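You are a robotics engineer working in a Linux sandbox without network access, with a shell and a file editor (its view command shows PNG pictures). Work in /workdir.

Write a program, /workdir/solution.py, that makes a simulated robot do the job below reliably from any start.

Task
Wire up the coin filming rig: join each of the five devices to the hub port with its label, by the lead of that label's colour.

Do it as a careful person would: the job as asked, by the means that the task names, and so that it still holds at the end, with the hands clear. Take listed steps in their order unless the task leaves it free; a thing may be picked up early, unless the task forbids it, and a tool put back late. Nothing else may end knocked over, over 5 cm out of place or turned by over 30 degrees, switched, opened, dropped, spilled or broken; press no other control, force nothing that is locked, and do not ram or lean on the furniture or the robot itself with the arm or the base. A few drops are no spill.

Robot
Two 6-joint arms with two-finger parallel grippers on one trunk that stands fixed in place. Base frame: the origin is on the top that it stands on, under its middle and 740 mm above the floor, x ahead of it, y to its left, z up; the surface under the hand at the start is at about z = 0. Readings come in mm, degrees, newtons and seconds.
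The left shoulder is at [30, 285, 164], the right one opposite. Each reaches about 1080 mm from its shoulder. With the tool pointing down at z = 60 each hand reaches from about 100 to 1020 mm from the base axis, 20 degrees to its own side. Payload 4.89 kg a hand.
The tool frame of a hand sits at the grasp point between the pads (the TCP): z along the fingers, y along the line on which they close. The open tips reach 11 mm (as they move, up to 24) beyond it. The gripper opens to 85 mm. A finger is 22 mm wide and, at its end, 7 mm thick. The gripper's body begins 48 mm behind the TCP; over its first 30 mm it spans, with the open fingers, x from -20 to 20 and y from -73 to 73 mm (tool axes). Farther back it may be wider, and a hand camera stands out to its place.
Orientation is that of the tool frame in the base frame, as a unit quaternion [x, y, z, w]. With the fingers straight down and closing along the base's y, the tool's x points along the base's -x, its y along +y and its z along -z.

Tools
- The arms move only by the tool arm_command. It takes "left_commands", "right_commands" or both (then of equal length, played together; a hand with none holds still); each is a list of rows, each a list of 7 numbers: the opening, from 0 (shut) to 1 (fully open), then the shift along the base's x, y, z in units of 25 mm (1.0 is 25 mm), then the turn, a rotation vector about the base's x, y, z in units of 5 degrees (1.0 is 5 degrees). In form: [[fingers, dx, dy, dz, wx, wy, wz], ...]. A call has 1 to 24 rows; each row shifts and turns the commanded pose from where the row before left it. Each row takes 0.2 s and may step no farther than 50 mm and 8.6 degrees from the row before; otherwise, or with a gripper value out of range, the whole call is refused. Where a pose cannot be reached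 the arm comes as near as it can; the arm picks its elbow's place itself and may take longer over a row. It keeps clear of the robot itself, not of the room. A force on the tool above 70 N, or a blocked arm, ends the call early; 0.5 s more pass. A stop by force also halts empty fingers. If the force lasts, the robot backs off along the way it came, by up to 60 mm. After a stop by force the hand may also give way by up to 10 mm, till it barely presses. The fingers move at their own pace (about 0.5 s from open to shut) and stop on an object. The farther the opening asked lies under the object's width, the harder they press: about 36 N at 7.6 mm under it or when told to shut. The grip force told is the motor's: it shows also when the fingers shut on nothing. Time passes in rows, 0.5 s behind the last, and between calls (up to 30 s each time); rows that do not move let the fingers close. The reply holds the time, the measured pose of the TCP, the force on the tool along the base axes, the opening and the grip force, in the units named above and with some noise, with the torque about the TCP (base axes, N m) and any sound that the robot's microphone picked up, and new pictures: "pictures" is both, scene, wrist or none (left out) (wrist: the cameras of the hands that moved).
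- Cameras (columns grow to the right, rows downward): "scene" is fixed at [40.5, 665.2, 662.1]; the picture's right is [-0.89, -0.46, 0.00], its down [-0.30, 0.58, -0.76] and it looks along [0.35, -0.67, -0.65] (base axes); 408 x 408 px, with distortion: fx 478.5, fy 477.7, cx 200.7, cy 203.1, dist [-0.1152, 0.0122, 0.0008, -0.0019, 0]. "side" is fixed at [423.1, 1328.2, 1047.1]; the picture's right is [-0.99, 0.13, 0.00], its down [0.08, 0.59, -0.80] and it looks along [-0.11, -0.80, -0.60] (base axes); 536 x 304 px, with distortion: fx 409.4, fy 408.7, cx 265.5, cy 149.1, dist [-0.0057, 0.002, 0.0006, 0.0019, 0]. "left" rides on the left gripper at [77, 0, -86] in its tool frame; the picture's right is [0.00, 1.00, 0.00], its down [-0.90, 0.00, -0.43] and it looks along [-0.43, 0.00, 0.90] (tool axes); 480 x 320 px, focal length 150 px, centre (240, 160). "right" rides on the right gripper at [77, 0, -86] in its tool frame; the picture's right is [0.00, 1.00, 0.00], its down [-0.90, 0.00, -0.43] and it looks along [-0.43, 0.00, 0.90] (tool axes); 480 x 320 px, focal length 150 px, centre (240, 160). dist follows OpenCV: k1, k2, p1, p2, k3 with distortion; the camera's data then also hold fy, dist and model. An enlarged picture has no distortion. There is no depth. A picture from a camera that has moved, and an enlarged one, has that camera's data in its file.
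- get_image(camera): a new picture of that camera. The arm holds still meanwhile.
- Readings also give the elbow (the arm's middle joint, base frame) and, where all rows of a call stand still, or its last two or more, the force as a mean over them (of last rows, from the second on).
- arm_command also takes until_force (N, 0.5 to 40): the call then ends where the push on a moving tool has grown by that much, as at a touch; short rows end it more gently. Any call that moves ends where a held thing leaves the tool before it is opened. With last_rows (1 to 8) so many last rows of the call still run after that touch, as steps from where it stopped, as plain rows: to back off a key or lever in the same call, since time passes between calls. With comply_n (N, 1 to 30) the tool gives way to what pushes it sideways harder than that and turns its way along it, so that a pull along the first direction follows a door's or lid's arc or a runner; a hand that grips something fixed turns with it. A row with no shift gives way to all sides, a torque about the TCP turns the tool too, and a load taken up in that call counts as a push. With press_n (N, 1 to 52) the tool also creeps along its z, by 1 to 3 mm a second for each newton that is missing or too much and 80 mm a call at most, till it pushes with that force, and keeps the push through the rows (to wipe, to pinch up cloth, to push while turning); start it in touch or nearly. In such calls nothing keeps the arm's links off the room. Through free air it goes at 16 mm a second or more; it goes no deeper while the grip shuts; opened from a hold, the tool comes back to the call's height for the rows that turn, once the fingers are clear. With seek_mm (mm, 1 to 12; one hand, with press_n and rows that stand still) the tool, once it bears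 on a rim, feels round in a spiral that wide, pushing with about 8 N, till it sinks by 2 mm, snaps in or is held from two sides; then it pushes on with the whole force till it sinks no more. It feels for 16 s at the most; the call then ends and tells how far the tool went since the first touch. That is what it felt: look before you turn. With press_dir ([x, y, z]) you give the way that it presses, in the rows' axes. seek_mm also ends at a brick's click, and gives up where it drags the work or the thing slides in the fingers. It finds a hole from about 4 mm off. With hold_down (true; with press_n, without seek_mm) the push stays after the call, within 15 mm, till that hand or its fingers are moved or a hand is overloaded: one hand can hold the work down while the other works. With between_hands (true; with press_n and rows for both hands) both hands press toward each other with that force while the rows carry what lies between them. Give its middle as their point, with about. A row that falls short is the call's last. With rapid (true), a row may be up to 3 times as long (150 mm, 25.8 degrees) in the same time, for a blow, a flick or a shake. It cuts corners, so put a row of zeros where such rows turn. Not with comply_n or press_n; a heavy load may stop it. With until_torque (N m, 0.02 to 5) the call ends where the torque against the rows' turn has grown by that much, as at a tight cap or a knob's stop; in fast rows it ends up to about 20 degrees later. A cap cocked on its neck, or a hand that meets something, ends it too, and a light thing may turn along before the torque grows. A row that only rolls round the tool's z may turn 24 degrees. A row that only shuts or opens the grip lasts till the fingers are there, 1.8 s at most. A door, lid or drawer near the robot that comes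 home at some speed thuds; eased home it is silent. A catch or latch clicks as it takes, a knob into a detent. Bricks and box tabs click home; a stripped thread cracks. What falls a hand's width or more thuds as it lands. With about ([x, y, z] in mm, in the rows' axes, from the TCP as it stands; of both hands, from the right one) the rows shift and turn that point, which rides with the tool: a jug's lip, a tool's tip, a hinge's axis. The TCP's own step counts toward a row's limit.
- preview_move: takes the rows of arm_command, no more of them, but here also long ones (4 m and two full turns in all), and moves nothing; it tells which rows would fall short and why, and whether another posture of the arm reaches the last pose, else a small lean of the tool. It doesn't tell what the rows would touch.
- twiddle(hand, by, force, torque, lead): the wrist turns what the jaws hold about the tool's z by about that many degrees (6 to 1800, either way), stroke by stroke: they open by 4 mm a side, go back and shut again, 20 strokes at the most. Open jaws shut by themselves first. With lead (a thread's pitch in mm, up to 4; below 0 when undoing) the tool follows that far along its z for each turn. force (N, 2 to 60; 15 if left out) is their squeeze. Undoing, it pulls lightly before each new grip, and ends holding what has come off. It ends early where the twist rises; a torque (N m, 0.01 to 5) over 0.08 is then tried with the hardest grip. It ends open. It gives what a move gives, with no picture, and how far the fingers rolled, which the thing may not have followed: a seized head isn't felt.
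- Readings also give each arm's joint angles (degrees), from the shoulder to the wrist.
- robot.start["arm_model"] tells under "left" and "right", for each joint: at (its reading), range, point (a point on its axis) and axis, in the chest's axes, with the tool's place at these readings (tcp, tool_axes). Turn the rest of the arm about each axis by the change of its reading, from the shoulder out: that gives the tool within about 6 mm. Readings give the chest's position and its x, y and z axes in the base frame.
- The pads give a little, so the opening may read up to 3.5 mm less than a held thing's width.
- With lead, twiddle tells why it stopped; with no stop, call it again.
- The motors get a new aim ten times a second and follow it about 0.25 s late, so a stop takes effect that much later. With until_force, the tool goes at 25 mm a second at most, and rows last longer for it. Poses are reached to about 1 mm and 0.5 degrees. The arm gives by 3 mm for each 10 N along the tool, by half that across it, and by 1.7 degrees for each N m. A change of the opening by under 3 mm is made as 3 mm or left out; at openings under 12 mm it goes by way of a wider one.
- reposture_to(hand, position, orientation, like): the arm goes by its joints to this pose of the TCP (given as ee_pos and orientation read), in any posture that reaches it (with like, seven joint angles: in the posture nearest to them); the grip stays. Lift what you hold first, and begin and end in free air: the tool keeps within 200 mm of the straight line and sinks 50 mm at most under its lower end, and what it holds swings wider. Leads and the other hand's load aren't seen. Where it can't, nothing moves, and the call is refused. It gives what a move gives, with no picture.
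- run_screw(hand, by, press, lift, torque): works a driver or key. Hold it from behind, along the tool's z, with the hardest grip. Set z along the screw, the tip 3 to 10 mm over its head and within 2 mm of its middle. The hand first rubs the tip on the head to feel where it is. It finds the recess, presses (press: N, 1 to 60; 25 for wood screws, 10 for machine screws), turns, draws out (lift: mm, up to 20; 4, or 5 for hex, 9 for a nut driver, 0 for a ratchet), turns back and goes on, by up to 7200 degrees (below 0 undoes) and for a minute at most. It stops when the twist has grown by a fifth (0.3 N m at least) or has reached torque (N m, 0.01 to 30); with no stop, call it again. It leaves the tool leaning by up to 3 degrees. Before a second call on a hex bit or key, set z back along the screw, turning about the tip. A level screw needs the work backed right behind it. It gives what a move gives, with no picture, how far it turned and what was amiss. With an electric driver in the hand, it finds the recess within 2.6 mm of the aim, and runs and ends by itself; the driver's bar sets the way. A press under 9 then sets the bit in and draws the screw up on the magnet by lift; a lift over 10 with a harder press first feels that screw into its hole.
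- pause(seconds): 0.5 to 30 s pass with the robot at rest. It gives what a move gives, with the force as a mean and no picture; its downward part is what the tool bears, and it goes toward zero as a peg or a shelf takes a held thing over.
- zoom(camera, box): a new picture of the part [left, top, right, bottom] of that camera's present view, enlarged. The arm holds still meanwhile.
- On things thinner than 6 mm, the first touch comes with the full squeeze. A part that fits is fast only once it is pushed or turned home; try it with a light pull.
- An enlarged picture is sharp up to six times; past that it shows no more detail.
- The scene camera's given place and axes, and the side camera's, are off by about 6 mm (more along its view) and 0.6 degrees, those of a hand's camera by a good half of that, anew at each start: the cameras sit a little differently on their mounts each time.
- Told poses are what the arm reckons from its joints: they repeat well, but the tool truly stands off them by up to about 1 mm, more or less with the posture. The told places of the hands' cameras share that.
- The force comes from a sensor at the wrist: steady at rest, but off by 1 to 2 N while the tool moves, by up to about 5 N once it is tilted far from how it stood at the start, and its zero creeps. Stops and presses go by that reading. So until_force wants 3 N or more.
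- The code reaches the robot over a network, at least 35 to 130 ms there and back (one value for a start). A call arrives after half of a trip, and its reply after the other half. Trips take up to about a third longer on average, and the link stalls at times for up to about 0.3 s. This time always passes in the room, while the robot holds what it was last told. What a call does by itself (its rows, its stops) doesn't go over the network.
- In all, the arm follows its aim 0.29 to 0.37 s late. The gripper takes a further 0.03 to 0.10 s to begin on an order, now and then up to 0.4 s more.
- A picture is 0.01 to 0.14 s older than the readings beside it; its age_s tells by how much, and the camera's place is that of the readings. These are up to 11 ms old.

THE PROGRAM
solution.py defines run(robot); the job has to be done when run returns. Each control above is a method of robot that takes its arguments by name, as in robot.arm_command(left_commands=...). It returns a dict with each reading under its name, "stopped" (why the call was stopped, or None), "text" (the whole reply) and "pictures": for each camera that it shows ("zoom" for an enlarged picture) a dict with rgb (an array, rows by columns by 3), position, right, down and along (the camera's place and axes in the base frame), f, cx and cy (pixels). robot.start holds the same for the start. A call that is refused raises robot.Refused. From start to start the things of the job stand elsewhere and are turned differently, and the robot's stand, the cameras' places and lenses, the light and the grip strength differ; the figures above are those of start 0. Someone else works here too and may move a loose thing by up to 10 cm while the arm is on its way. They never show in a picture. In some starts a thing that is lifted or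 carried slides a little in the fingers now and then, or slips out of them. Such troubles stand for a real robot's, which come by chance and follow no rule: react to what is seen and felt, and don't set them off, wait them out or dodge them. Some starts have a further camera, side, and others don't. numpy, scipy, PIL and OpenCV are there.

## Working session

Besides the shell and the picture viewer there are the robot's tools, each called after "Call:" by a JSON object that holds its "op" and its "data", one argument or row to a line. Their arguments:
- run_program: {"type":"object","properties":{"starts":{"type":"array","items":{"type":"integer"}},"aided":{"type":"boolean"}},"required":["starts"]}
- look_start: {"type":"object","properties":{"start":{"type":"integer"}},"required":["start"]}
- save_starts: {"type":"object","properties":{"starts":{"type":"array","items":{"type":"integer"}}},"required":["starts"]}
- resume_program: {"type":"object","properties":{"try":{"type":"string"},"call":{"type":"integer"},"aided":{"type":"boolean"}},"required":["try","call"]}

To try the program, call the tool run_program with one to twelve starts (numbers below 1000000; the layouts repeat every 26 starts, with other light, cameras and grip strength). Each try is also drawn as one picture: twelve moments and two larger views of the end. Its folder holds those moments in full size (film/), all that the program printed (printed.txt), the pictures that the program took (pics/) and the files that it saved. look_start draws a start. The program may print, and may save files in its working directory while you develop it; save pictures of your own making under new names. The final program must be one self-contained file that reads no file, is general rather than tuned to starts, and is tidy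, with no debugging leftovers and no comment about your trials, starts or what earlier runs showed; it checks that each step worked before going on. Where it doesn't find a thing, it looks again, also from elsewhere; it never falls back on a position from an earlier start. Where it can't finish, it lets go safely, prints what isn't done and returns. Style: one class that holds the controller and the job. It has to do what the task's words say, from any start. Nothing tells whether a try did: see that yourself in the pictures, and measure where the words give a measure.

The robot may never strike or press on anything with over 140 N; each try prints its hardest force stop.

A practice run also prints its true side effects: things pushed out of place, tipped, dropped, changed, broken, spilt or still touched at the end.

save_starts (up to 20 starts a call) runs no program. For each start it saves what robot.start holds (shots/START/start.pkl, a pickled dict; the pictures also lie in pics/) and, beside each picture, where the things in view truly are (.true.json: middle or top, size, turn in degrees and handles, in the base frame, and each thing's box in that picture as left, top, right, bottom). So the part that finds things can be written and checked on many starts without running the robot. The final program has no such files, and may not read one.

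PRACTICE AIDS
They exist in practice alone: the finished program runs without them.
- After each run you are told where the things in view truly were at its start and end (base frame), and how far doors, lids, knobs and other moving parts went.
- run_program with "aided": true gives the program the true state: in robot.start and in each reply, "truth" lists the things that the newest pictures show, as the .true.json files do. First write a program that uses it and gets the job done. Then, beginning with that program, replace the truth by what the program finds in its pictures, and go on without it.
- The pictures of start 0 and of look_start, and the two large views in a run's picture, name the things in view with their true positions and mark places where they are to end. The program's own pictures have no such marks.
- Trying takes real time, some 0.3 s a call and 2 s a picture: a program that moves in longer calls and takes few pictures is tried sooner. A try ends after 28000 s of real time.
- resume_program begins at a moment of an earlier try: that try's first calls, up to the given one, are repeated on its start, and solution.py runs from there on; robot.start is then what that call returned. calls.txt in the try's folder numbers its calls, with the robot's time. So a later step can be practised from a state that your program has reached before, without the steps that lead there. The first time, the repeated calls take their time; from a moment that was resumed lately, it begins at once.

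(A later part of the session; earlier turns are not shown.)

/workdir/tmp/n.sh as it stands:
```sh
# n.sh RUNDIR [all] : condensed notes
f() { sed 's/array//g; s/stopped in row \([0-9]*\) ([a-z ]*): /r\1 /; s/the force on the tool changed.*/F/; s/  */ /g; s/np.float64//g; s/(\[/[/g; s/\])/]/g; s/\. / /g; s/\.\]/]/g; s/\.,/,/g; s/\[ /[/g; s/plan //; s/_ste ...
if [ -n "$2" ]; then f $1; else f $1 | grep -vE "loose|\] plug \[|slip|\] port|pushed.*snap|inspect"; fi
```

Call:
{"op": "run_program", "data": {
  "starts": [286,290,292,296,288,272,273,274,275,276,277,279]
}}

```text
start 286: the program ran to its end; ended at 582 s after 382 calls; force stops 0; side effects: none; picture: runs/040_start286/film.png
truly, at the start (base frame, mm): yellow lead middle [211.0, 103.0, 3.0]; yellow plug middle [140.0, 200.0, 6.0], turned 26.0 degrees; yellow plug middle [167.0, 228.0, 6.0], turned 22.0 degrees; red lead middle [286.0, 107.0, 4.0]; red plug middle [311.0, 240.0, 6.0], turned -19.0 degrees; red plug middle [350.0, 214.0, 6.0], turned -16.0 degrees; blue lead middle [169.0, 52.0, 3.0]; blue plug middle [244.0, -59.0, 6.0], turned -145.0 degrees; blue plug middle [258.0, -26.0, 6.0], turned -140.0 degrees; white lead middle [281.0, -117.0, 3.0]; white plug middle [336.0, -233.0, 6.0], turned -144.0 degrees; white plug middle [373.0, -206.0, 6.0], turned -144.0 degrees; green lead middle [272.0, -370.0, 3.0]; green plug middle [222.0, -489.0, 6.0], turned 168.0 degrees; green plug middle [267.0, -499.0, 6.0], turned 168.0 degrees; preview monitor middle [465.0, -230.0, 91.0], turned -90.0 degrees
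truly, at the end (base frame, mm): yellow lead middle [302.0, 168.0, 15.0]; yellow plug middle [387.0, 321.0, 25.0], turned -71.0 degrees; yellow plug middle [403.0, 37.0, 26.0], turned -91.0 degrees; red lead middle [310.0, 103.0, 15.0]; red plug middle [405.0, 220.0, 26.0], turned -89.0 degrees; red plug middle [405.0, -2.0, 26.0], turned -90.0 degrees; blue lead middle [282.0, 42.0, 13.0]; blue plug middle [403.0, -40.0, 26.0], turned -90.0 degrees; blue plug middle [402.0, 120.0, 26.0], turned -90.0 degrees; white lead middle [285.0, -156.0, 11.0]; white plug middle [402.0, -230.0, 26.0], turned -90.0 degrees; white plug middle [402.0, -78.0, 26.0], turned -89.0 degrees; green lead middle [293.0, -239.0, 12.0]; green plug middle [402.0, -368.0, 25.0], turned -94.0 degrees; green plug middle [403.0, -116.0, 26.0], turned -90.0 degrees; ring light middle [448.0, 341.0, 126.0], turned -72.0 degrees
right arm was stopped on its way; real 1194;

start 290: the program ran to its end; ended at 681 s after 437 calls; force stops 0; side effects: none; picture: runs/040_start290/film.png
truly, at the start (base frame, mm): yellow lead middle [303.0, 199.0, 3.0]; yellow plug middle [283.0, 296.0, 6.0], turned 37.0 degrees; yellow plug middle [320.0, 324.0, 6.0], turned 37.0 degrees; red lead middle [281.0, 10.0, 3.0]; red plug middle [315.0, 135.0, 6.0], turned -25.0 degrees; red plug middle [356.0, 116.0, 6.0], turned -25.0 degrees; blue lead middle [179.0, 8.0, 3.0]; blue plug middle [204.0, -117.0, 6.0], turned -158.0 degrees; blue plug middle [246.0, -101.0, 6.0], turned -157.0 degrees; white lead middle [364.0, -114.0, 3.0]; white plug middle [295.0, -218.0, 6.0], turned 151.0 degrees; white plug middle [335.0, -240.0, 6.0], turned 151.0 degrees; green lead middle [248.0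, -370.0, 3.0]; green plug middle [231.0, -499.0, 6.0], turned -177.0 degrees; green plug middle [277.0, -497.0, 6.0], turned -177.0 degrees; video camera middle [459.0, -373.0, 110.0], turned -86.0 degrees
truly, at the end (base frame, mm): yellow lead middle [305.0, 189.0, 12.0]; yellow plug middle [400.0, 330.0, 26.0], turned -86.0 degrees; yellow plug middle [403.0, 36.0, 26.0], turned -90.0 degrees; red lead middle [290.0, 109.0, 10.0]; red plug middle [403.0, 220.0, 26.0], turned -89.0 degrees; red plug middle [405.0, -2.0, 26.0], turned -90.0 degrees; blue lead middle [282.0, 40.0, 12.0]; blue plug middle [402.0, -40.0, 26.0], turned -90.0 degrees; blue plug middle [402.0, 120.0, 26.0], turned -90.0 degrees; white lead middle [345.0, -100.0, 26.0]; white plug middle [403.0, -230.0, 26.0], turned -90.0 degrees; white plug middle [402.0, -78.0, 25.0], turned -90.0 degrees; green lead middle [300.0, -253.0, 16.0]; green plug middle [402.0, -375.0, 26.0], turned -87.0 degrees; green plug middle [404.0, -116.0, 26.0], turned -89.0 degrees; video camera middle [464.0, -372.0, 110.0], turned -87.0 degrees
real 1285;

start 292: the program ran to its end; ended at 564 s after 369 calls; force stops 0; side effects: none; picture: runs/040_start292/film.png
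truly, at the start (base frame, mm): yellow lead middle [238.0, 199.0, 3.0]; yellow plug middle [144.0, 285.0, 6.0], turned 37.0 degrees; yellow plug middle [181.0, 313.0, 6.0], turned 37.0 degrees; red lead middle [271.0, -19.0, 4.0]; red plug middle [297.0, 109.0, 6.0], turned -25.0 degrees; red plug middle [343.0, 89.0, 6.0], turned -17.0 degrees; blue lead middle [232.0, -2.0, 3.0]; blue plug middle [157.0, -107.0, 6.0], turned 155.0 degrees; blue plug middle [201.0, -124.0, 6.0], turned 153.0 degrees; white lead middle [309.0, -54.0, 3.0]; white plug middle [307.0, -179.0, 6.0], turned -170.0 degrees; white plug middle [353.0, -176.0, 6.0], turned -169.0 degrees; green lead middle [256.0, -202.0, 3.0]; green plug middle [259.0, -332.0, 6.0], turned -169.0 degrees; green plug middle [304.0, -322.0, 6.0], turned -169.0 degrees; video camera middle [428.0, -368.0, 110.0], turned -88.0 degrees
truly, at the end (base frame, mm): yellow lead middle [315.0, 180.0, 15.0]; yellow plug middle [400.0, 326.0, 26.0], turned -83.0 degrees; yellow plug middle [403.0, 36.0, 26.0], turned -91.0 degrees; red lead middle [290.0, 100.0, 11.0]; red plug middle [405.0, 220.0, 26.0], turned -89.0 degrees; red plug middle [405.0, -2.0, 26.0], turned -90.0 degrees; blue lead middle [286.0, 35.0, 11.0]; blue plug middle [403.0, -40.0, 26.0], turned -90.0 degrees; blue plug middle [402.0, 120.0, 26.0], turned -90.0 degrees; white lead middle [284.0, -140.0, 9.0]; white plug middle [402.0, -229.0, 25.0], turned -92.0 degrees; white plug middle [403.0, -78.0, 26.0], turned -90.0 degrees; green lead middle [296.0, -241.0, 12.0]; green plug middle [404.0, -367.0, 26.0], turned -89.0 degrees; green plug middle [404.0, -116.0, 26.0], turned -90.0 degrees; ring light middle [464.0, 331.0, 126.0],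 turned -87.0 degrees
real 1157;

start 296: the program ran to its end; ended at 553 s after 349 calls; force stops 0; side effects: none; picture: runs/040_start296/film.png
truly, at the start (base frame, mm): yellow lead middle [286.0, 322.0, 3.0]; yellow plug middle [299.0, 406.0, 6.0], turned 31.0 degrees; yellow plug middle [339.0, 430.0, 6.0], turned 31.0 degrees; red lead middle [368.0, 203.0, 4.0]; red plug middle [292.0, 293.0, 6.0], turned 29.0 degrees; red plug middle [332.0, 315.0, 6.0], turned 29.0 degrees; blue lead middle [269.0, 98.0, 3.0]; blue plug middle [188.0, 0.0, 6.0], turned 151.0 degrees; blue plug middle [228.0, -23.0, 6.0], turned 151.0 degrees; white lead middle [358.0, -113.0, 3.0]; white plug middle [331.0, -238.0, 6.0], turned 178.0 degrees; white plug middle [377.0, -240.0, 6.0], turned 178.0 degrees; green lead middle [85.0, -198.0, 3.0]; green plug middle [136.0, -318.0, 6.0], turned -146.0 degrees; green plug middle [174.0, -292.0, 6.0], turned -146.0 degrees; ring light middle [450.0, 429.0, 126.0], turned -89.0 degrees
truly, at the end (base frame, mm): yellow lead middle [311.0, 290.0, 12.0]; yellow plug middle [402.0, 429.0, 26.0], turned -89.0 degrees; yellow plug middle [403.0, 136.0, 26.0], turned -90.0 degrees; red lead middle [371.0, 180.0, 22.0]; red plug middle [404.0, 320.0, 26.0], turned -90.0 degrees; red plug middle [405.0, 98.0, 26.0], turned -90.0 degrees; blue lead middle [282.0, 141.0, 11.0]; blue plug middle [402.0, 60.0, 26.0], turned -90.0 degrees; blue plug middle [402.0, 219.0, 26.0], turned -90.0 degrees; white lead middle [302.0, -53.0, 15.0]; white plug middle [402.0, -130.0, 26.0], turned -91.0 degrees; white plug middle [402.0, 21.0, 26.0], turned -88.0 degrees; green lead middle [294.0, -142.0, 13.0]; green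 plug middle [404.0, -270.0, 26.0], turned -90.0 degrees; green plug middle [404.0, -16.0, 26.0], turned -90.0 degrees; video camera middle [466.0, -270.0, 110.0], turned -90.0 degrees
real 1020;

start 288: the program ran to its end; ended at 2065 s after 1529 calls; force stops 1, the hardest at 80 N; side effects: none; picture: runs/040_start288/film.png
truly, at the start (base frame, mm): yellow lead middle [163.0, 199.0, 3.0]; yellow plug middle [149.0, 326.0, 6.0], turned 17.0 degrees; red lead middle [370.0, 79.0, 3.0]; red plug middle [317.0, 211.0, 6.0], turned 10.0 degrees; red plug middle [370.0, 195.0, 6.0], turned 24.0 degrees; blue lead middle [106.0, 107.0, 3.0]; blue plug middle [140.0, -16.0, 6.0], turned -154.0 degrees; blue plug middle [181.0, 4.0, 6.0], turned -154.0 degrees; white lead middle [361.0, -43.0, 4.0]; white plug middle [305.0, -163.0, 6.0], turned 168.0 degrees; white plug middle [359.0, -168.0, 6.0], turned 161.0 degrees; green lead middle [230.0, -275.0, 3.0]; green plug middle [176.0, -393.0, 6.0], turned 166.0 degrees; green plug middle [221.0, -405.0, 6.0], turned 166.0 degrees; preview monitor middle [458.0, -180.0, 91.0], turned -91.0 degrees; video camera middle [465.0, -320.0, 110.0], turned -90.0 degrees
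truly, at the end (base frame, mm): yellow lead middle [303.0, 229.0, 12.0]; yellow plug middle [403.0, 370.0, 26.0], turned -90.0 degrees; yellow plug middle [402.0, 86.0, 26.0], turned -90.0 degrees; red lead middle [345.0, 100.0, 14.0]; red plug middle [405.0, 270.0, 26.0], turned 91.0 degrees; red plug middle [405.0, 48.0, 26.0], turned -90.0 degrees; blue lead middle [282.0, 90.0, 15.0]; blue plug middle [402.0, 10.0, 26.0], turned -91.0 degrees; blue plug middle [402.0, 170.0, 26.0], turned -90.0 degrees; white lead middle [335.0, -83.0, 15.0]; white plug middle [402.0, -182.0, 26.0], turned -90.0 degrees; white plug middle [402.0, -28.0, 26.0], turned 90.0 degrees; green lead middle [363.0, -172.0, 16.0]; green plug middle [395.0, -295.0, 26.0], turned -111.0 degrees; green plug middle [404.0, -67.0, 26.0], turned -90.0 degrees; video camera middle [454.0, -316.0, 110.0], turned -109.0 degrees
fingers have not closed on w; fingers have not closed on w; right arm was stopped on its way; right arm was stopped on its way; green plug has slid in finge; fingers have not closed on g; fingers have not closed on g; fingers have not closed on g; green plug does not go into ; fingers have not closed on g; fingers have not closed on g; green plug has slid in finge; green plug has slid in finge; left arm was stopped on its way ; left arm was stopped on its way ; right arm was stopped on its way; fingers have not closed on g; fingers have not closed on g; fingers have not closed on g; real 3753;

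start 272: the program ran to its end; ended at 770 s after 495 calls; force stops 0; side effects: none; picture: runs/040_start272/film.png
truly, at the start (base frame, mm): yellow lead middle [104.0, 75.0, 4.0]; yellow plug middle [108.0, 203.0, 6.0], turned -12.0 degrees; yellow plug middle [161.0, 190.0, 6.0], turned -8.0 degrees; red lead middle [378.0, 108.0, 3.0]; red plug middle [319.0, 213.0, 6.0], turned 36.0 degrees; red plug middle [357.0, 240.0, 6.0], turned 36.0 degrees; blue lead middle [132.0, 60.0, 4.0]; blue plug middle [150.0, -76.0, 6.0], turned -159.0 degrees; blue plug middle [194.0, -42.0, 6.0], turned -172.0 degrees; white lead middle [360.0, -184.0, 3.0]; white plug middle [298.0, -295.0, 6.0], turned 159.0 degrees; white plug middle [341.0, -311.0, 6.0], turned 160.0 degrees; green lead middle [331.0, -377.0, 3.0]; video camera middle [458.0, -369.0, 110.0], turned -90.0 degrees; video microscope middle [465.0, 120.0, 105.0], turned -90.0 degrees; microphone middle [465.0, 220.0, 96.0], turned -90.0 degrees
truly, at the end (base frame, mm): yellow lead middle [301.0, 178.0, 13.0]; yellow plug middle [403.0, 320.0, 26.0], turned -89.0 degrees; yellow plug middle [403.0, 36.0, 26.0], turned -91.0 degrees; red lead middle [330.0, 84.0, 24.0]; red plug middle [405.0, 220.0, 26.0], turned 90.0 degrees; red plug middle [405.0, -2.0, 26.0], turned -90.0 degrees; blue lead middle [282.0, 40.0, 11.0]; blue plug middle [402.0, -40.0, 26.0], turned -90.0 degrees; blue plug middle [402.0, 120.0, 26.0], turned -90.0 degrees; white lead middle [341.0, -123.0, 14.0]; white plug middle [402.0, -234.0, 26.0], turned 90.0 degrees; white plug middle [402.0, -78.0, 26.0], turned -90.0 degrees; green lead middle [295.0, -243.0, 12.0]; green plug middle [404.0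, -370.0, 26.0], turned -91.0 degrees; green plug middle [404.0, -116.0, 26.0], turned -90.0 degrees; ring light middle [466.0, 320.0, 126.0], turned -90.0 degrees
right arm was stopped on its way; right arm was stopped on its way; real 1393;

start 273: the program ran to its end; ended at 698 s after 462 calls; force stops 0; side effects: none; picture: runs/040_start273/film.png
truly, at the start (base frame, mm): yellow lead middle [124.0, 177.0, 3.0]; yellow plug middle [113.0, 305.0, 6.0], turned -5.0 degrees; yellow plug middle [159.0, 300.0, 6.0], turned -5.0 degrees; red lead middle [343.0, 139.0, 3.0]; red plug middle [291.0, 258.0, 6.0], turned 13.0 degrees; red plug middle [336.0, 269.0, 6.0], turned 13.0 degrees; blue lead middle [214.0, -25.0, 3.0]; blue plug middle [199.0, -152.0, 6.0], turned -176.0 degrees; blue plug middle [244.0, -149.0, 6.0], turned -176.0 degrees; white lead middle [342.0, -47.0, 3.0]; white plug middle [312.0, -164.0, 6.0], turned 163.0 degrees; white plug middle [356.0, -177.0, 6.0], turned 163.0 degrees; green lead middle [287.0, -258.0, 3.0]; green plug middle [263.0, -374.0, 6.0], turned 160.0 degrees; green plug middle [307.0, -389.0, 6.0], turned 160.0 degrees; video microscope middle [465.0, 120.0, 105.0], turned -90.0 degrees
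truly, at the end (base frame, mm): yellow lead middle [300.0, 177.0, 12.0]; yellow plug middle [398.0, 326.0, 26.0], turned -83.0 degrees; yellow plug middle [403.0, 36.0, 26.0], turned -90.0 degrees; red lead middle [341.0, 73.0, 14.0]; red plug middle [403.0, 219.0, 26.0], turned 91.0 degrees; red plug middle [405.0, -2.0, 26.0], turned -90.0 degrees; blue lead middle [322.0, 38.0, 16.0]; blue plug middle [402.0, -40.0, 26.0], turned -90.0 degrees; blue plug middle [402.0, 120.0, 26.0], turned -90.0 degrees; white lead middle [297.0, -152.0, 10.0]; white plug middle [402.0, -78.0, 26.0], turned -89.0 degrees; white plug middle [402.0, -236.0, 26.0], turned -90.0 degrees; green lead middle [307.0, -250.0, 12.0]; green plug middle [404.0, -375.0, 26.0], turned -92.0 degrees; green plug middle [404.0, -116.0, 26.0], turned -90.0 degrees; ring light middle [461.0, 334.0, 126.0], turned -83.0 degrees
something lies beside blue lead.; real 1299;

start 274: the program ran to its end; ended at 563 s after 367 calls; force stops 0; side effects: none; picture: runs/040_start274/film.png
truly, at the start (base frame, mm): yellow lead middle [111.0, 103.0, 3.0]; yellow plug middle [116.0, 230.0, 6.0], turned -13.0 degrees; yellow plug middle [161.0, 220.0, 6.0], turned -13.0 degrees; red lead middle [323.0, -14.0, 3.0]; red plug middle [290.0, 116.0, 6.0], turned 1.0 degrees; red plug middle [340.0, 111.0, 6.0], turned 8.0 degrees; blue lead middle [274.0, 16.0, 5.0]; blue plug middle [179.0, -74.0, 6.0], turned 145.0 degrees; blue plug middle [220.0, -96.0, 6.0], turned 141.0 degrees; white lead middle [322.0, -57.0, 5.0]; white plug middle [292.0, -183.0, 6.0], turned 180.0 degrees; white plug middle [340.0, -182.0, 7.0], turned 176.0 degrees; green lead middle [300.0, -291.0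, 3.0]; green plug middle [245.0, -409.0, 6.0], turned 165.0 degrees; green plug middle [289.0, -420.0, 6.0], turned 165.0 degrees; video camera middle [465.0, -370.0, 110.0], turned -90.0 degrees
truly, at the end (base frame, mm): yellow lead middle [303.0, 178.0, 13.0]; yellow plug middle [402.0, 327.0, 26.0], turned -85.0 degrees; yellow plug middle [403.0, 36.0, 26.0], turned -90.0 degrees; red lead middle [334.0, 79.0, 14.0]; red plug middle [405.0, 220.0, 26.0], turned -89.0 degrees; red plug middle [405.0, -2.0, 26.0], turned -90.0 degrees; blue lead middle [312.0, 31.0, 18.0]; blue plug middle [403.0, -40.0, 26.0], turned -90.0 degrees; blue plug middle [402.0, 120.0, 26.0], turned -90.0 degrees; white lead middle [341.0, -81.0, 18.0]; white plug middle [402.0, -229.0, 26.0], turned -91.0 degrees; white plug middle [402.0, -78.0, 26.0], turned -92.0 degrees; green lead middle [295.0, -243.0, 12.0]; green plug middle [404.0, -370.0, 26.0], turned -90.0 degrees; green plug middle [404.0, -116.0, 26.0], turned -90.0 degrees; video camera middle [466.0, -370.0, 110.0], turned -90.0 degrees
real 1174;

start 275: the program ran to its end; ended at 667 s after 427 calls; force stops 0; side effects: none; picture: runs/040_start275/film.png
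truly, at the start (base frame, mm): yellow lead middle [223.0, 213.0, 4.0]; yellow plug middle [134.0, 304.0, 6.0], turned 34.0 degrees; yellow plug middle [172.0, 330.0, 6.0], turned 34.0 degrees; red lead middle [266.0, 93.0, 3.0]; red plug middle [309.0, 214.0, 6.0], turned -31.0 degrees; red plug middle [349.0, 194.0, 6.0], turned -29.0 degrees; blue lead middle [164.0, 65.0, 3.0]; blue plug middle [150.0, -62.0, 6.0], turned -176.0 degrees; blue plug middle [196.0, -59.0, 6.0], turned -176.0 degrees; white lead middle [278.0, -150.0, 4.0]; white plug middle [269.0, -278.0, 6.0], turned -173.0 degrees; white plug middle [315.0, -271.0, 6.0], turned -173.0 degrees; green lead middle [265.0, -239.0, 3.0]; green plug middle [280.0, -370.0, 6.0], turned -160.0 degrees; green plug middle [323.0, -353.0, 6.0], turned -164.0 degrees; video microscope middle [465.0, 170.0, 105.0], turned -90.0 degrees
truly, at the end (base frame, mm): yellow lead middle [306.0, 226.0, 15.0]; yellow plug middle [403.0, 370.0, 26.0], turned -90.0 degrees; yellow plug middle [403.0, 86.0, 26.0], turned -91.0 degrees; red lead middle [315.0, 147.0, 11.0]; red plug middle [405.0, 270.0, 26.0], turned -90.0 degrees; red plug middle [405.0, 48.0, 26.0], turned -90.0 degrees; blue lead middle [303.0, 98.0, 33.0]; blue plug middle [402.0, 10.0, 26.0], turned -90.0 degrees; blue plug middle [403.0, 170.0, 26.0], turned -90.0 degrees; white lead middle [285.0, -86.0, 9.0]; white plug middle [398.0, -178.0, 25.0], turned -95.0 degrees; white plug middle [402.0, -28.0, 26.0], turned -90.0 degrees; green lead middle [296.0, -198.0, 12.0]; green plug middle [403.0, -328.0, 26.0], turned -88.0 degrees; green plug middle [404.0, -66.0, 26.0], turned -90.0 degrees; video camera middle [464.0, -326.0, 110.0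], turned -88.0 degrees
something lies beside blue lead.; real 1202;

start 276: the program ran to its end; ended at 746 s after 531 calls; force stops 0; side effects: none; picture: runs/040_start276/film.png
truly, at the start (base frame, mm): yellow lead middle [318.0, 401.0, 3.0]; yellow plug middle [310.0, 528.0, 6.0], turned -7.0 degrees; yellow plug middle [356.0, 523.0, 6.0], turned -7.0 degrees; red lead middle [299.0, 94.0, 5.0]; red plug middle [289.0, 224.0, 6.0], turned -7.0 degrees; red plug middle [335.0, 219.0, 6.0], turned -7.0 degrees; blue lead middle [122.0, 18.0, 3.0]; blue plug middle [177.0, -98.0, 6.0], turned -144.0 degrees; blue plug middle [215.0, -71.0, 6.0], turned -144.0 degrees; white lead middle [270.0, 16.0, 3.0]; white plug middle [285.0, -111.0, 6.0], turned -163.0 degrees; white plug middle [329.0, -97.0, 6.0], turned -163.0 degrees; green lead middle [240.0, -160.0, 3.0]; microphone middle [465.0, 320.0, 96.0], turned -90.0 degrees; video microscope middle [465.0, 220.0, 105.0], turned -90.0 degrees; ring light middle [430.0, 427.0, 126.0], turned -87.0 degrees
truly, at the end (base frame, mm): yellow lead middle [316.0, 280.0, 20.0]; yellow plug middle [402.0, 428.0, 26.0], turned -15.0 degrees; yellow plug middle [402.0, 136.0, 26.0], turned -91.0 degrees; red lead middle [289.0, 206.0, 11.0]; red plug middle [403.0, 319.0, 26.0], turned -89.0 degrees; red plug middle [405.0, 98.0, 26.0], turned -90.0 degrees; blue lead middle [305.0, 123.0, 20.0]; blue plug middle [402.0, 61.0, 26.0], turned -91.0 degrees; blue plug middle [402.0, 220.0, 26.0], turned -89.0 degrees; white lead middle [323.0, 11.0, 21.0]; white plug middle [402.0, -133.0, 26.0], turned -90.0 degrees; white plug middle [402.0, 22.0, 26.0], turned -90.0 degrees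; green lead middle [314.0, -134.0, 30.0]; green plug middle [404.0, -269.0, 26.0], turned -92.0 degrees; green plug middle [404.0, -16.0, 26.0], turned -90.0 degrees; video camera middle [466.0, -270.0, 110.0], turned -90.0 degrees
left arm was stopped on its way ; left arm was stopped on its way ; real 1495;

start 277: the program ran to its end; ended at 664 s after 451 calls; force stops 0; side effects: none; picture: runs/040_start277/film.png
truly, at the start (base frame, mm): yellow lead middle [306.0, 187.0, 3.0]; yellow plug middle [260.0, 307.0, 6.0], turned 10.0 degrees; yellow plug middle [305.0, 315.0, 6.0], turned 10.0 degrees; red lead middle [240.0, 1.0, 3.0]; red plug middle [228.0, 121.0, 6.0], turned 11.0 degrees; red plug middle [273.0, 130.0, 6.0], turned 11.0 degrees; blue lead middle [248.0, 53.0, 5.0]; blue plug middle [265.0, -39.0, 6.0], turned 160.0 degrees; blue plug middle [310.0, -53.0, 6.0], turned 160.0 degrees; white lead middle [281.0, -154.0, 3.0]; white plug middle [259.0, -280.0, 6.0], turned -179.0 degrees; white plug middle [305.0, -279.0, 6.0], turned -179.0 degrees; green lead middle [231.0, -366.0, 3.0]; green plug middle [211.0, -488.0, 6.0], turned 170.0 degrees; green plug middle [256.0, -496.0, 6.0], turned 170.0 degrees; microphone middle [415.0, 220.0, 96.0], turned -90.0 degrees
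truly, at the end (base frame, mm): yellow lead middle [298.0, 179.0, 15.0]; yellow plug middle [353.0, 36.0, 26.0], turned -90.0 degrees; yellow plug middle [351.0, 322.0, 26.0], turned 93.0 degrees; red lead middle [274.0, 96.0, 13.0]; red plug middle [354.0, 219.0, 26.0], turned -89.0 degrees; red plug middle [355.0, -2.0, 26.0], turned -90.0 degrees; blue lead middle [240.0, 12.0, 13.0]; blue plug middle [352.0, -40.0, 26.0], turned -91.0 degrees; blue plug middle [352.0, 120.0, 26.0], turned -90.0 degrees; white lead middle [263.0, -134.0, 15.0]; white plug middle [352.0, -229.0, 26.0], turned -92.0 degrees; white plug middle [352.0, -78.0, 26.0], turned -89.0 degrees; green lead middle [242.0, -242.0, 13.0]; green plug middle [347.0, -379.0, 26.0], turned -106.0 degrees; green plug middle [354.0, -116.0, 26.0], turned -90.0 degrees; ring light middle [414.0, 325.0, 126.0], turned -88.0 degrees
real 1288;

start 279: the program ran to its end; ended at 600 s after 353 calls; force stops 0; side effects: none; picture: runs/040_start279/film.png
truly, at the start (base frame, mm): yellow lead middle [311.0, 375.0, 3.0]; yellow plug middle [330.0, 501.0, 6.0], turned -19.0 degrees; yellow plug middle [374.0, 486.0, 6.0], turned -19.0 degrees; red lead middle [350.0, 77.0, 3.0]; red plug middle [293.0, 190.0, 6.0], turned 22.0 degrees; red plug middle [336.0, 208.0, 6.0], turned 22.0 degrees; blue lead middle [182.0, 221.0, 3.0]; blue plug middle [179.0, 93.0, 6.0], turned -171.0 degrees; blue plug middle [225.0, 100.0, 6.0], turned -171.0 degrees; white lead middle [284.0, -49.0, 3.0]; white plug middle [271.0, -176.0, 6.0], turned -176.0 degrees; white plug middle [317.0, -172.0, 6.0], turned -176.0 degrees; green lead middle [166.0, -223.0, 3.0]; green plug middle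 [198.0, -349.0, 6.0], turned -156.0 degrees; green plug middle [240.0, -330.0, 6.0], turned -156.0 degrees; preview monitor middle [465.0, -130.0, 91.0], turned -90.0 degrees
truly, at the end (base frame, mm): yellow lead middle [340.0, 278.0, 20.0]; yellow plug middle [403.0, 420.0, 26.0], turned -90.0 degrees; yellow plug middle [403.0, 136.0, 26.0], turned -91.0 degrees; red lead middle [290.0, 211.0, 10.0]; red plug middle [405.0, 320.0, 26.0], turned -89.0 degrees; red plug middle [405.0, 98.0, 26.0], turned -90.0 degrees; blue lead middle [282.0, 142.0, 12.0]; blue plug middle [402.0, 60.0, 26.0], turned -90.0 degrees; blue plug middle [402.0, 219.0, 26.0], turned -90.0 degrees; white lead middle [282.0, -53.0, 11.0]; white plug middle [403.0, -130.0, 26.0], turned -90.0 degrees; white plug middle [402.0, 22.0, 26.0], turned -90.0 degrees; green lead middle [294.0, -141.0, 13.0]; green plug middle [402.0, -275.0, 26.0], turned -96.0 degrees; green plug middle [404.0, -16.0, 26.0], turned -90.0 degrees; video camera middle [464.0, -279.0, 110.0], turned -93.0 degrees
real 1083;
```

```bash
cd /workdir; sh tmp/n.sh 040_start288 | grep -v None | grep -v "^\[[0-9]*\] tilted" | cut -c1-128 | head -90
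```

```text
[40] {'h': [415 10 0] 'y': [414 370 1] 'r': [415 270 0] 'b': [415 171 -1] 'g': [415 -320 0] 'w': [408 -180 -1]} [415.46 10.33] {
[45] shift red hub [371 193 114] 2.38 0.0 (12 right [0 -8 0] [380 340] [371 193 114] [320 307 114])
[85] plug red hub [325 290 109] 2.4 0.0 (12 left [0 0 -15] [270 -286] [325 290 109] [383 48 -0])
[133] plug red red [258 224 119] 2.4 0.0 (12 left [0 0 -11] [270 -286] [258 224 119] [383 271 -0])
[172] pushed [-0.87 -0.45 -1.09 0.35 0.23 0.76] [5.9 -0.8 -3.8]
[175] entered True 0.38 [3.3 -0.8 0.1]
[188] plug white white [316 -116 -105] 1.87 0.0 (20 right [0 0 -15] [270 286] [316 -116 -105] [381 -179 -1])
[233] shift white hub [385 -174 -84] 1.62 1.28 (5 right [0 0 0] [270 286] [346 -20 -70] [261 -51 -70])
[263] shift white hub [386 -191 -60] 2.05 0.94 (5 right [0 0 0] [270 286] [333 -73 -76] [278 -87 -77])
[276] blocked 2.9
[306] shift white hub [311 8 48] 0 0.13 (5 right [0 0 35] [270 286] [329 -109 129] [378 -184 129])
[323] blocked 2.49
[326] opening 0.0
[326] SETBACK the fingers have not closed on the white lead as they should
[354] shift white hub [318 -0 51] 0 0.16 (5 right [0 0 0] [270 286] [312 -93 122] [324 -152 122])
[372] blocked 3.5
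[375] opening 0.0
[375] SETBACK the fingers have not closed on the white lead as they should
[402] shift white hub [316 5 46] 0 0.17 (5 right [0 0 0] [270 286] [297 -29 81] [338 -55 64])
[417] blocked 4.1
[454] shift white hub [316 -12 84] 0 0.1 (5 right [0 0 20] [270 286] [337 -133 133] [375 -180 133])
[478] SETBACK the right arm was stopped on its way (r6 F
[514] pushed [1.16 -1.14 -0.05 0.29 -0.06 0.95] [-1.4 -1.2 0.0]
[518] pushed [1.86 -1.2 -0.25 0.38 -0.3 0.95] [-2.5 -1.1 0.2]
[545] shift white hub [326 -19 95] 0 0.16 (5 right [0 0 0] [270 286] [323 -58 81] [275 -58 98])
[588] shift white hub [305 -14 58] 0 0.06 (5 right [0 0 35] [270 286] [349 -146 116] [375 -200 116])
[612] SETBACK the right arm was stopped on its way (r6 F
[649] pushed [0.45 0.48 -0.21 -0.11 -0.04 0.92] [-0.1 1.1 0.2]
[653] pushed [1.26 0.36 -0.2 -0.09 0.19 2.19] [-0.8 0.3 0.1]
[667] plug white hub [366 -111 70] 2.25 0.0 (20 right [0 0 -15] [270 286] [366 -111 70] [389 -27 -0])
[709] plug yellow hub [148 326 106] 2.4 0.0 (12 right [0 0 -20] [290 -20] [148 326 106] [388 86 -0])
[772] shift yellow yellow [104 312 108] 2.14 0.01 (5 left [0 0 0] [270 -286] [163 116 105] [205 -43 105])
[806] plug yellow yellow [178 155 109] 2.4 0.0 (12 left [0 0 -6] [270 -286] [178 155 109] [386 370 1])
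[855] plug blue blue [182 4 -64] 2.4 0.0 (17 left [0 0 -20] [270 -286] [182 4 -64] [388 171 -0])
[902] plug blue hub [144 -19 -91] 2.39 0.0 (17 right [0 0 -15] [270 286] [144 -19 -91] [388 10 -1])
[951] shift green hub [221 -403 -104] 2.4 0.01 (5 right [0 0 -10] [270 286] [268 -235 -104] [307 -75 -104])
[984] plug green green [223 -239 -103] 2.4 0.03 (16 left [0 0 -15] [560 -300] [223 -239 -103] [384 -320 0])
[1038] plug green hub [315 -368 -93] 2.4 0.01 (16 right [0 0 -25] [270 286] [315 -368 -93] [386 -66 0])
[1069] SETBACK the green plug has slid in the fingers
[1097] plug green hub [317 -374 -92] 2.4 0.01 (16 right [0 0 -25] [270 286] [317 -374 -92] [386 -65 0])
[1112] pinched 20.1
[1116] opening 0.0
[1116] SETBACK the fingers have not closed on the green lead as they should
[1132] plug green hub [332 -381 -86] 2.4 0.01 (16 right [0 0 -25] [270 286] [332 -381 -86] [386 -66 0])
[1148] pinched 19.6
[1153] opening 0.0
[1153] SETBACK the fingers have not closed on the green lead as they should
[1168] plug green hub [348 -383 -83] 2.38 0.01 (16 right [0 0 -25] [270 286] [348 -383 -83] [386 -66 0])
[1183] pinched 19.6
[1188] opening 0.0
[1188] SETBACK the fingers have not closed on the green lead as they should
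[1203] plug green hub [363 -382 -82] 2.4 0.01 (16 right [0 0 -15] [270 286] [363 -382 -82] [386 -65 0])
[1219] pinched 20.1
[1250] pushed [4.33 -0.19 0.95 0.06 0.07 0.7 ] [-3.7 -0.4 -0.5]
[1253] entered True -0.21 [-0.7 0.7 0.2]
[1259] pushed [4.33 -0.09 0.95 0.06 0.07 0.7 ] [-2.7 1.0 -1.1]
[1264] pushed [4.08 -0.11 1.49 -0.17 0.1 5.2 ] [-3.5 -0.4 -0.1]
[1270] entered False -4.54 [-1.2 -0.5 0.1]
[1273] SETBACK the green plug does not go into the hub
[1304] shift green hub [361 -365 -86] 2.4 0.01 (16 right [0 8 -35] [270 286] [361 -365 -86] [308 -338 -107])
[1336] plug green hub [311 -342 -105] 2.4 0.0 (16 right [0 0 -20] [270 286] [311 -342 -105] [385 -65 -0])
[1353] pinched 20.1
[1358] opening 0.0
[1358] SETBACK the fingers have not closed on the green lead as they should
[1374] plug green hub [325 -354 -99] 2.4 0.01 (16 right [0 0 -20] [270 286] [325 -354 -99] [385 -65 -0])
[1391] pinched 20.1
[1396] opening 0.0
[1396] SETBACK the fingers have not closed on the green lead as they should
[1411] plug green hub [337 -358 -96] 2.4 0.01 (16 right [0 0 -15] [270 286] [337 -358 -96] [385 -66 0])
[1455] pushed [-10.44 -0.94 -0.25 -0.43 -0.2 0.66] [-1.1 0.1 -0.8]
[1459] entered False -4.84 [-0.9 0.0 -0.1]
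[1470] SETBACK the green plug has slid in the fingers
[1498] plug green hub [340 -354 -92] 2.4 0.0 (16 right [0 0 -15] [270 286] [340 -354 -92] [386 -66 0])
[1542] pushed [-12.21 0 0.18 0.32 0.14 0.55] [-0.7 0.4 -0.7]
[1546] entered False -4.75 [-1.1 0.0 -0.3]
[1557] SETBACK the green plug has slid in the fingers
[1584] shift green hub [341 -351 -89] 2.4 0.01 (5 left [0 0 0] [560 -300] [283 -262 -38] [221 -196 -38])
[1605] SETBACK the left arm was stopped on its way (r1 F
[1627] shift green hub [340 -351 -88] 2.4 0.01 (5 left [0 0 0] [560 -300] [266 -255 -36] [197 -198 -36])
[1642] blocked 3.1
[1649] SETBACK the left arm was stopped on its way (r1 F
[1683] shift green hub [338 -348 -84] 2.4 0.01 (5 right [0 0 10] [270 286] [300 -278 -31] [244 -208 -31])
[1691] blocked 3.31
[1709] plug green hub [290 -282 -83] 2.38 0.01 (16 right [0 0 -20] [270 286] [290 -282 -83] [386 -66 0])
[1714] SETBACK the right arm was stopped on its way (r14 the force on the tool passed its limit at 80 N (the readings are from a
[1750] pushed [71.47 -6.86 -1.18 -0.11 -0.59 2.06] [-1.3 -2.3 -0.2]
[1755] pushed [73.05 -10.28 -0.97 0.23 -0.92 3.4 ] [-0.9 -3.4 -0.6]
[1773] shift green hub [300 -291 -99] 2.4 0.0 (5 left [0 0 0] [560 -300] [290 -242 -36] [245 -257 -51])
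[1808] shift green hub [244 -313 237] 2.08 0.02 (16 right [-180 0 20] [270 286] [244 -313 237] [168 -166 180])
[1842] plug green hub [166 -168 164] 2.37 0.0 (16 right [0 0 -20] [270 286] [166 -168 164] [386 -66 0])
```

```bash
cd /workdir && ls && wc -l src/*.py && cat mk.sh && cat tmp/final.py
```

```text
__pycache__
mk.sh
pics
runs
shots
solution.py
src
start0
tmp
   80 src/a_head.py
  149 src/b_geom.py
  126 src/b_move.py
  333 src/c_vision.py
  181 src/d_survey.py
  222 src/e_plan.py
  338 src/f_work.py
 1429 total
cat src/[a-y]_*.py tmp/dev.py tmp/$1.py > solution.py; python3 -m py_compile solution.py
import glob,re
s=''.join(open(f).read() for f in sorted(glob.glob('/workdir/src/[a-y]_*.py')))
s=''.join(l for l in s.splitlines(True) if 'self.note(' not in l)
s=re.sub(r'\n{3,}(    )',r'\n\n\1',s).rstrip()+'\n\n\ndef run(robot):\n    Wiring(robot).work()\n'
open('/workdir/solution.py','w').write(s)
```

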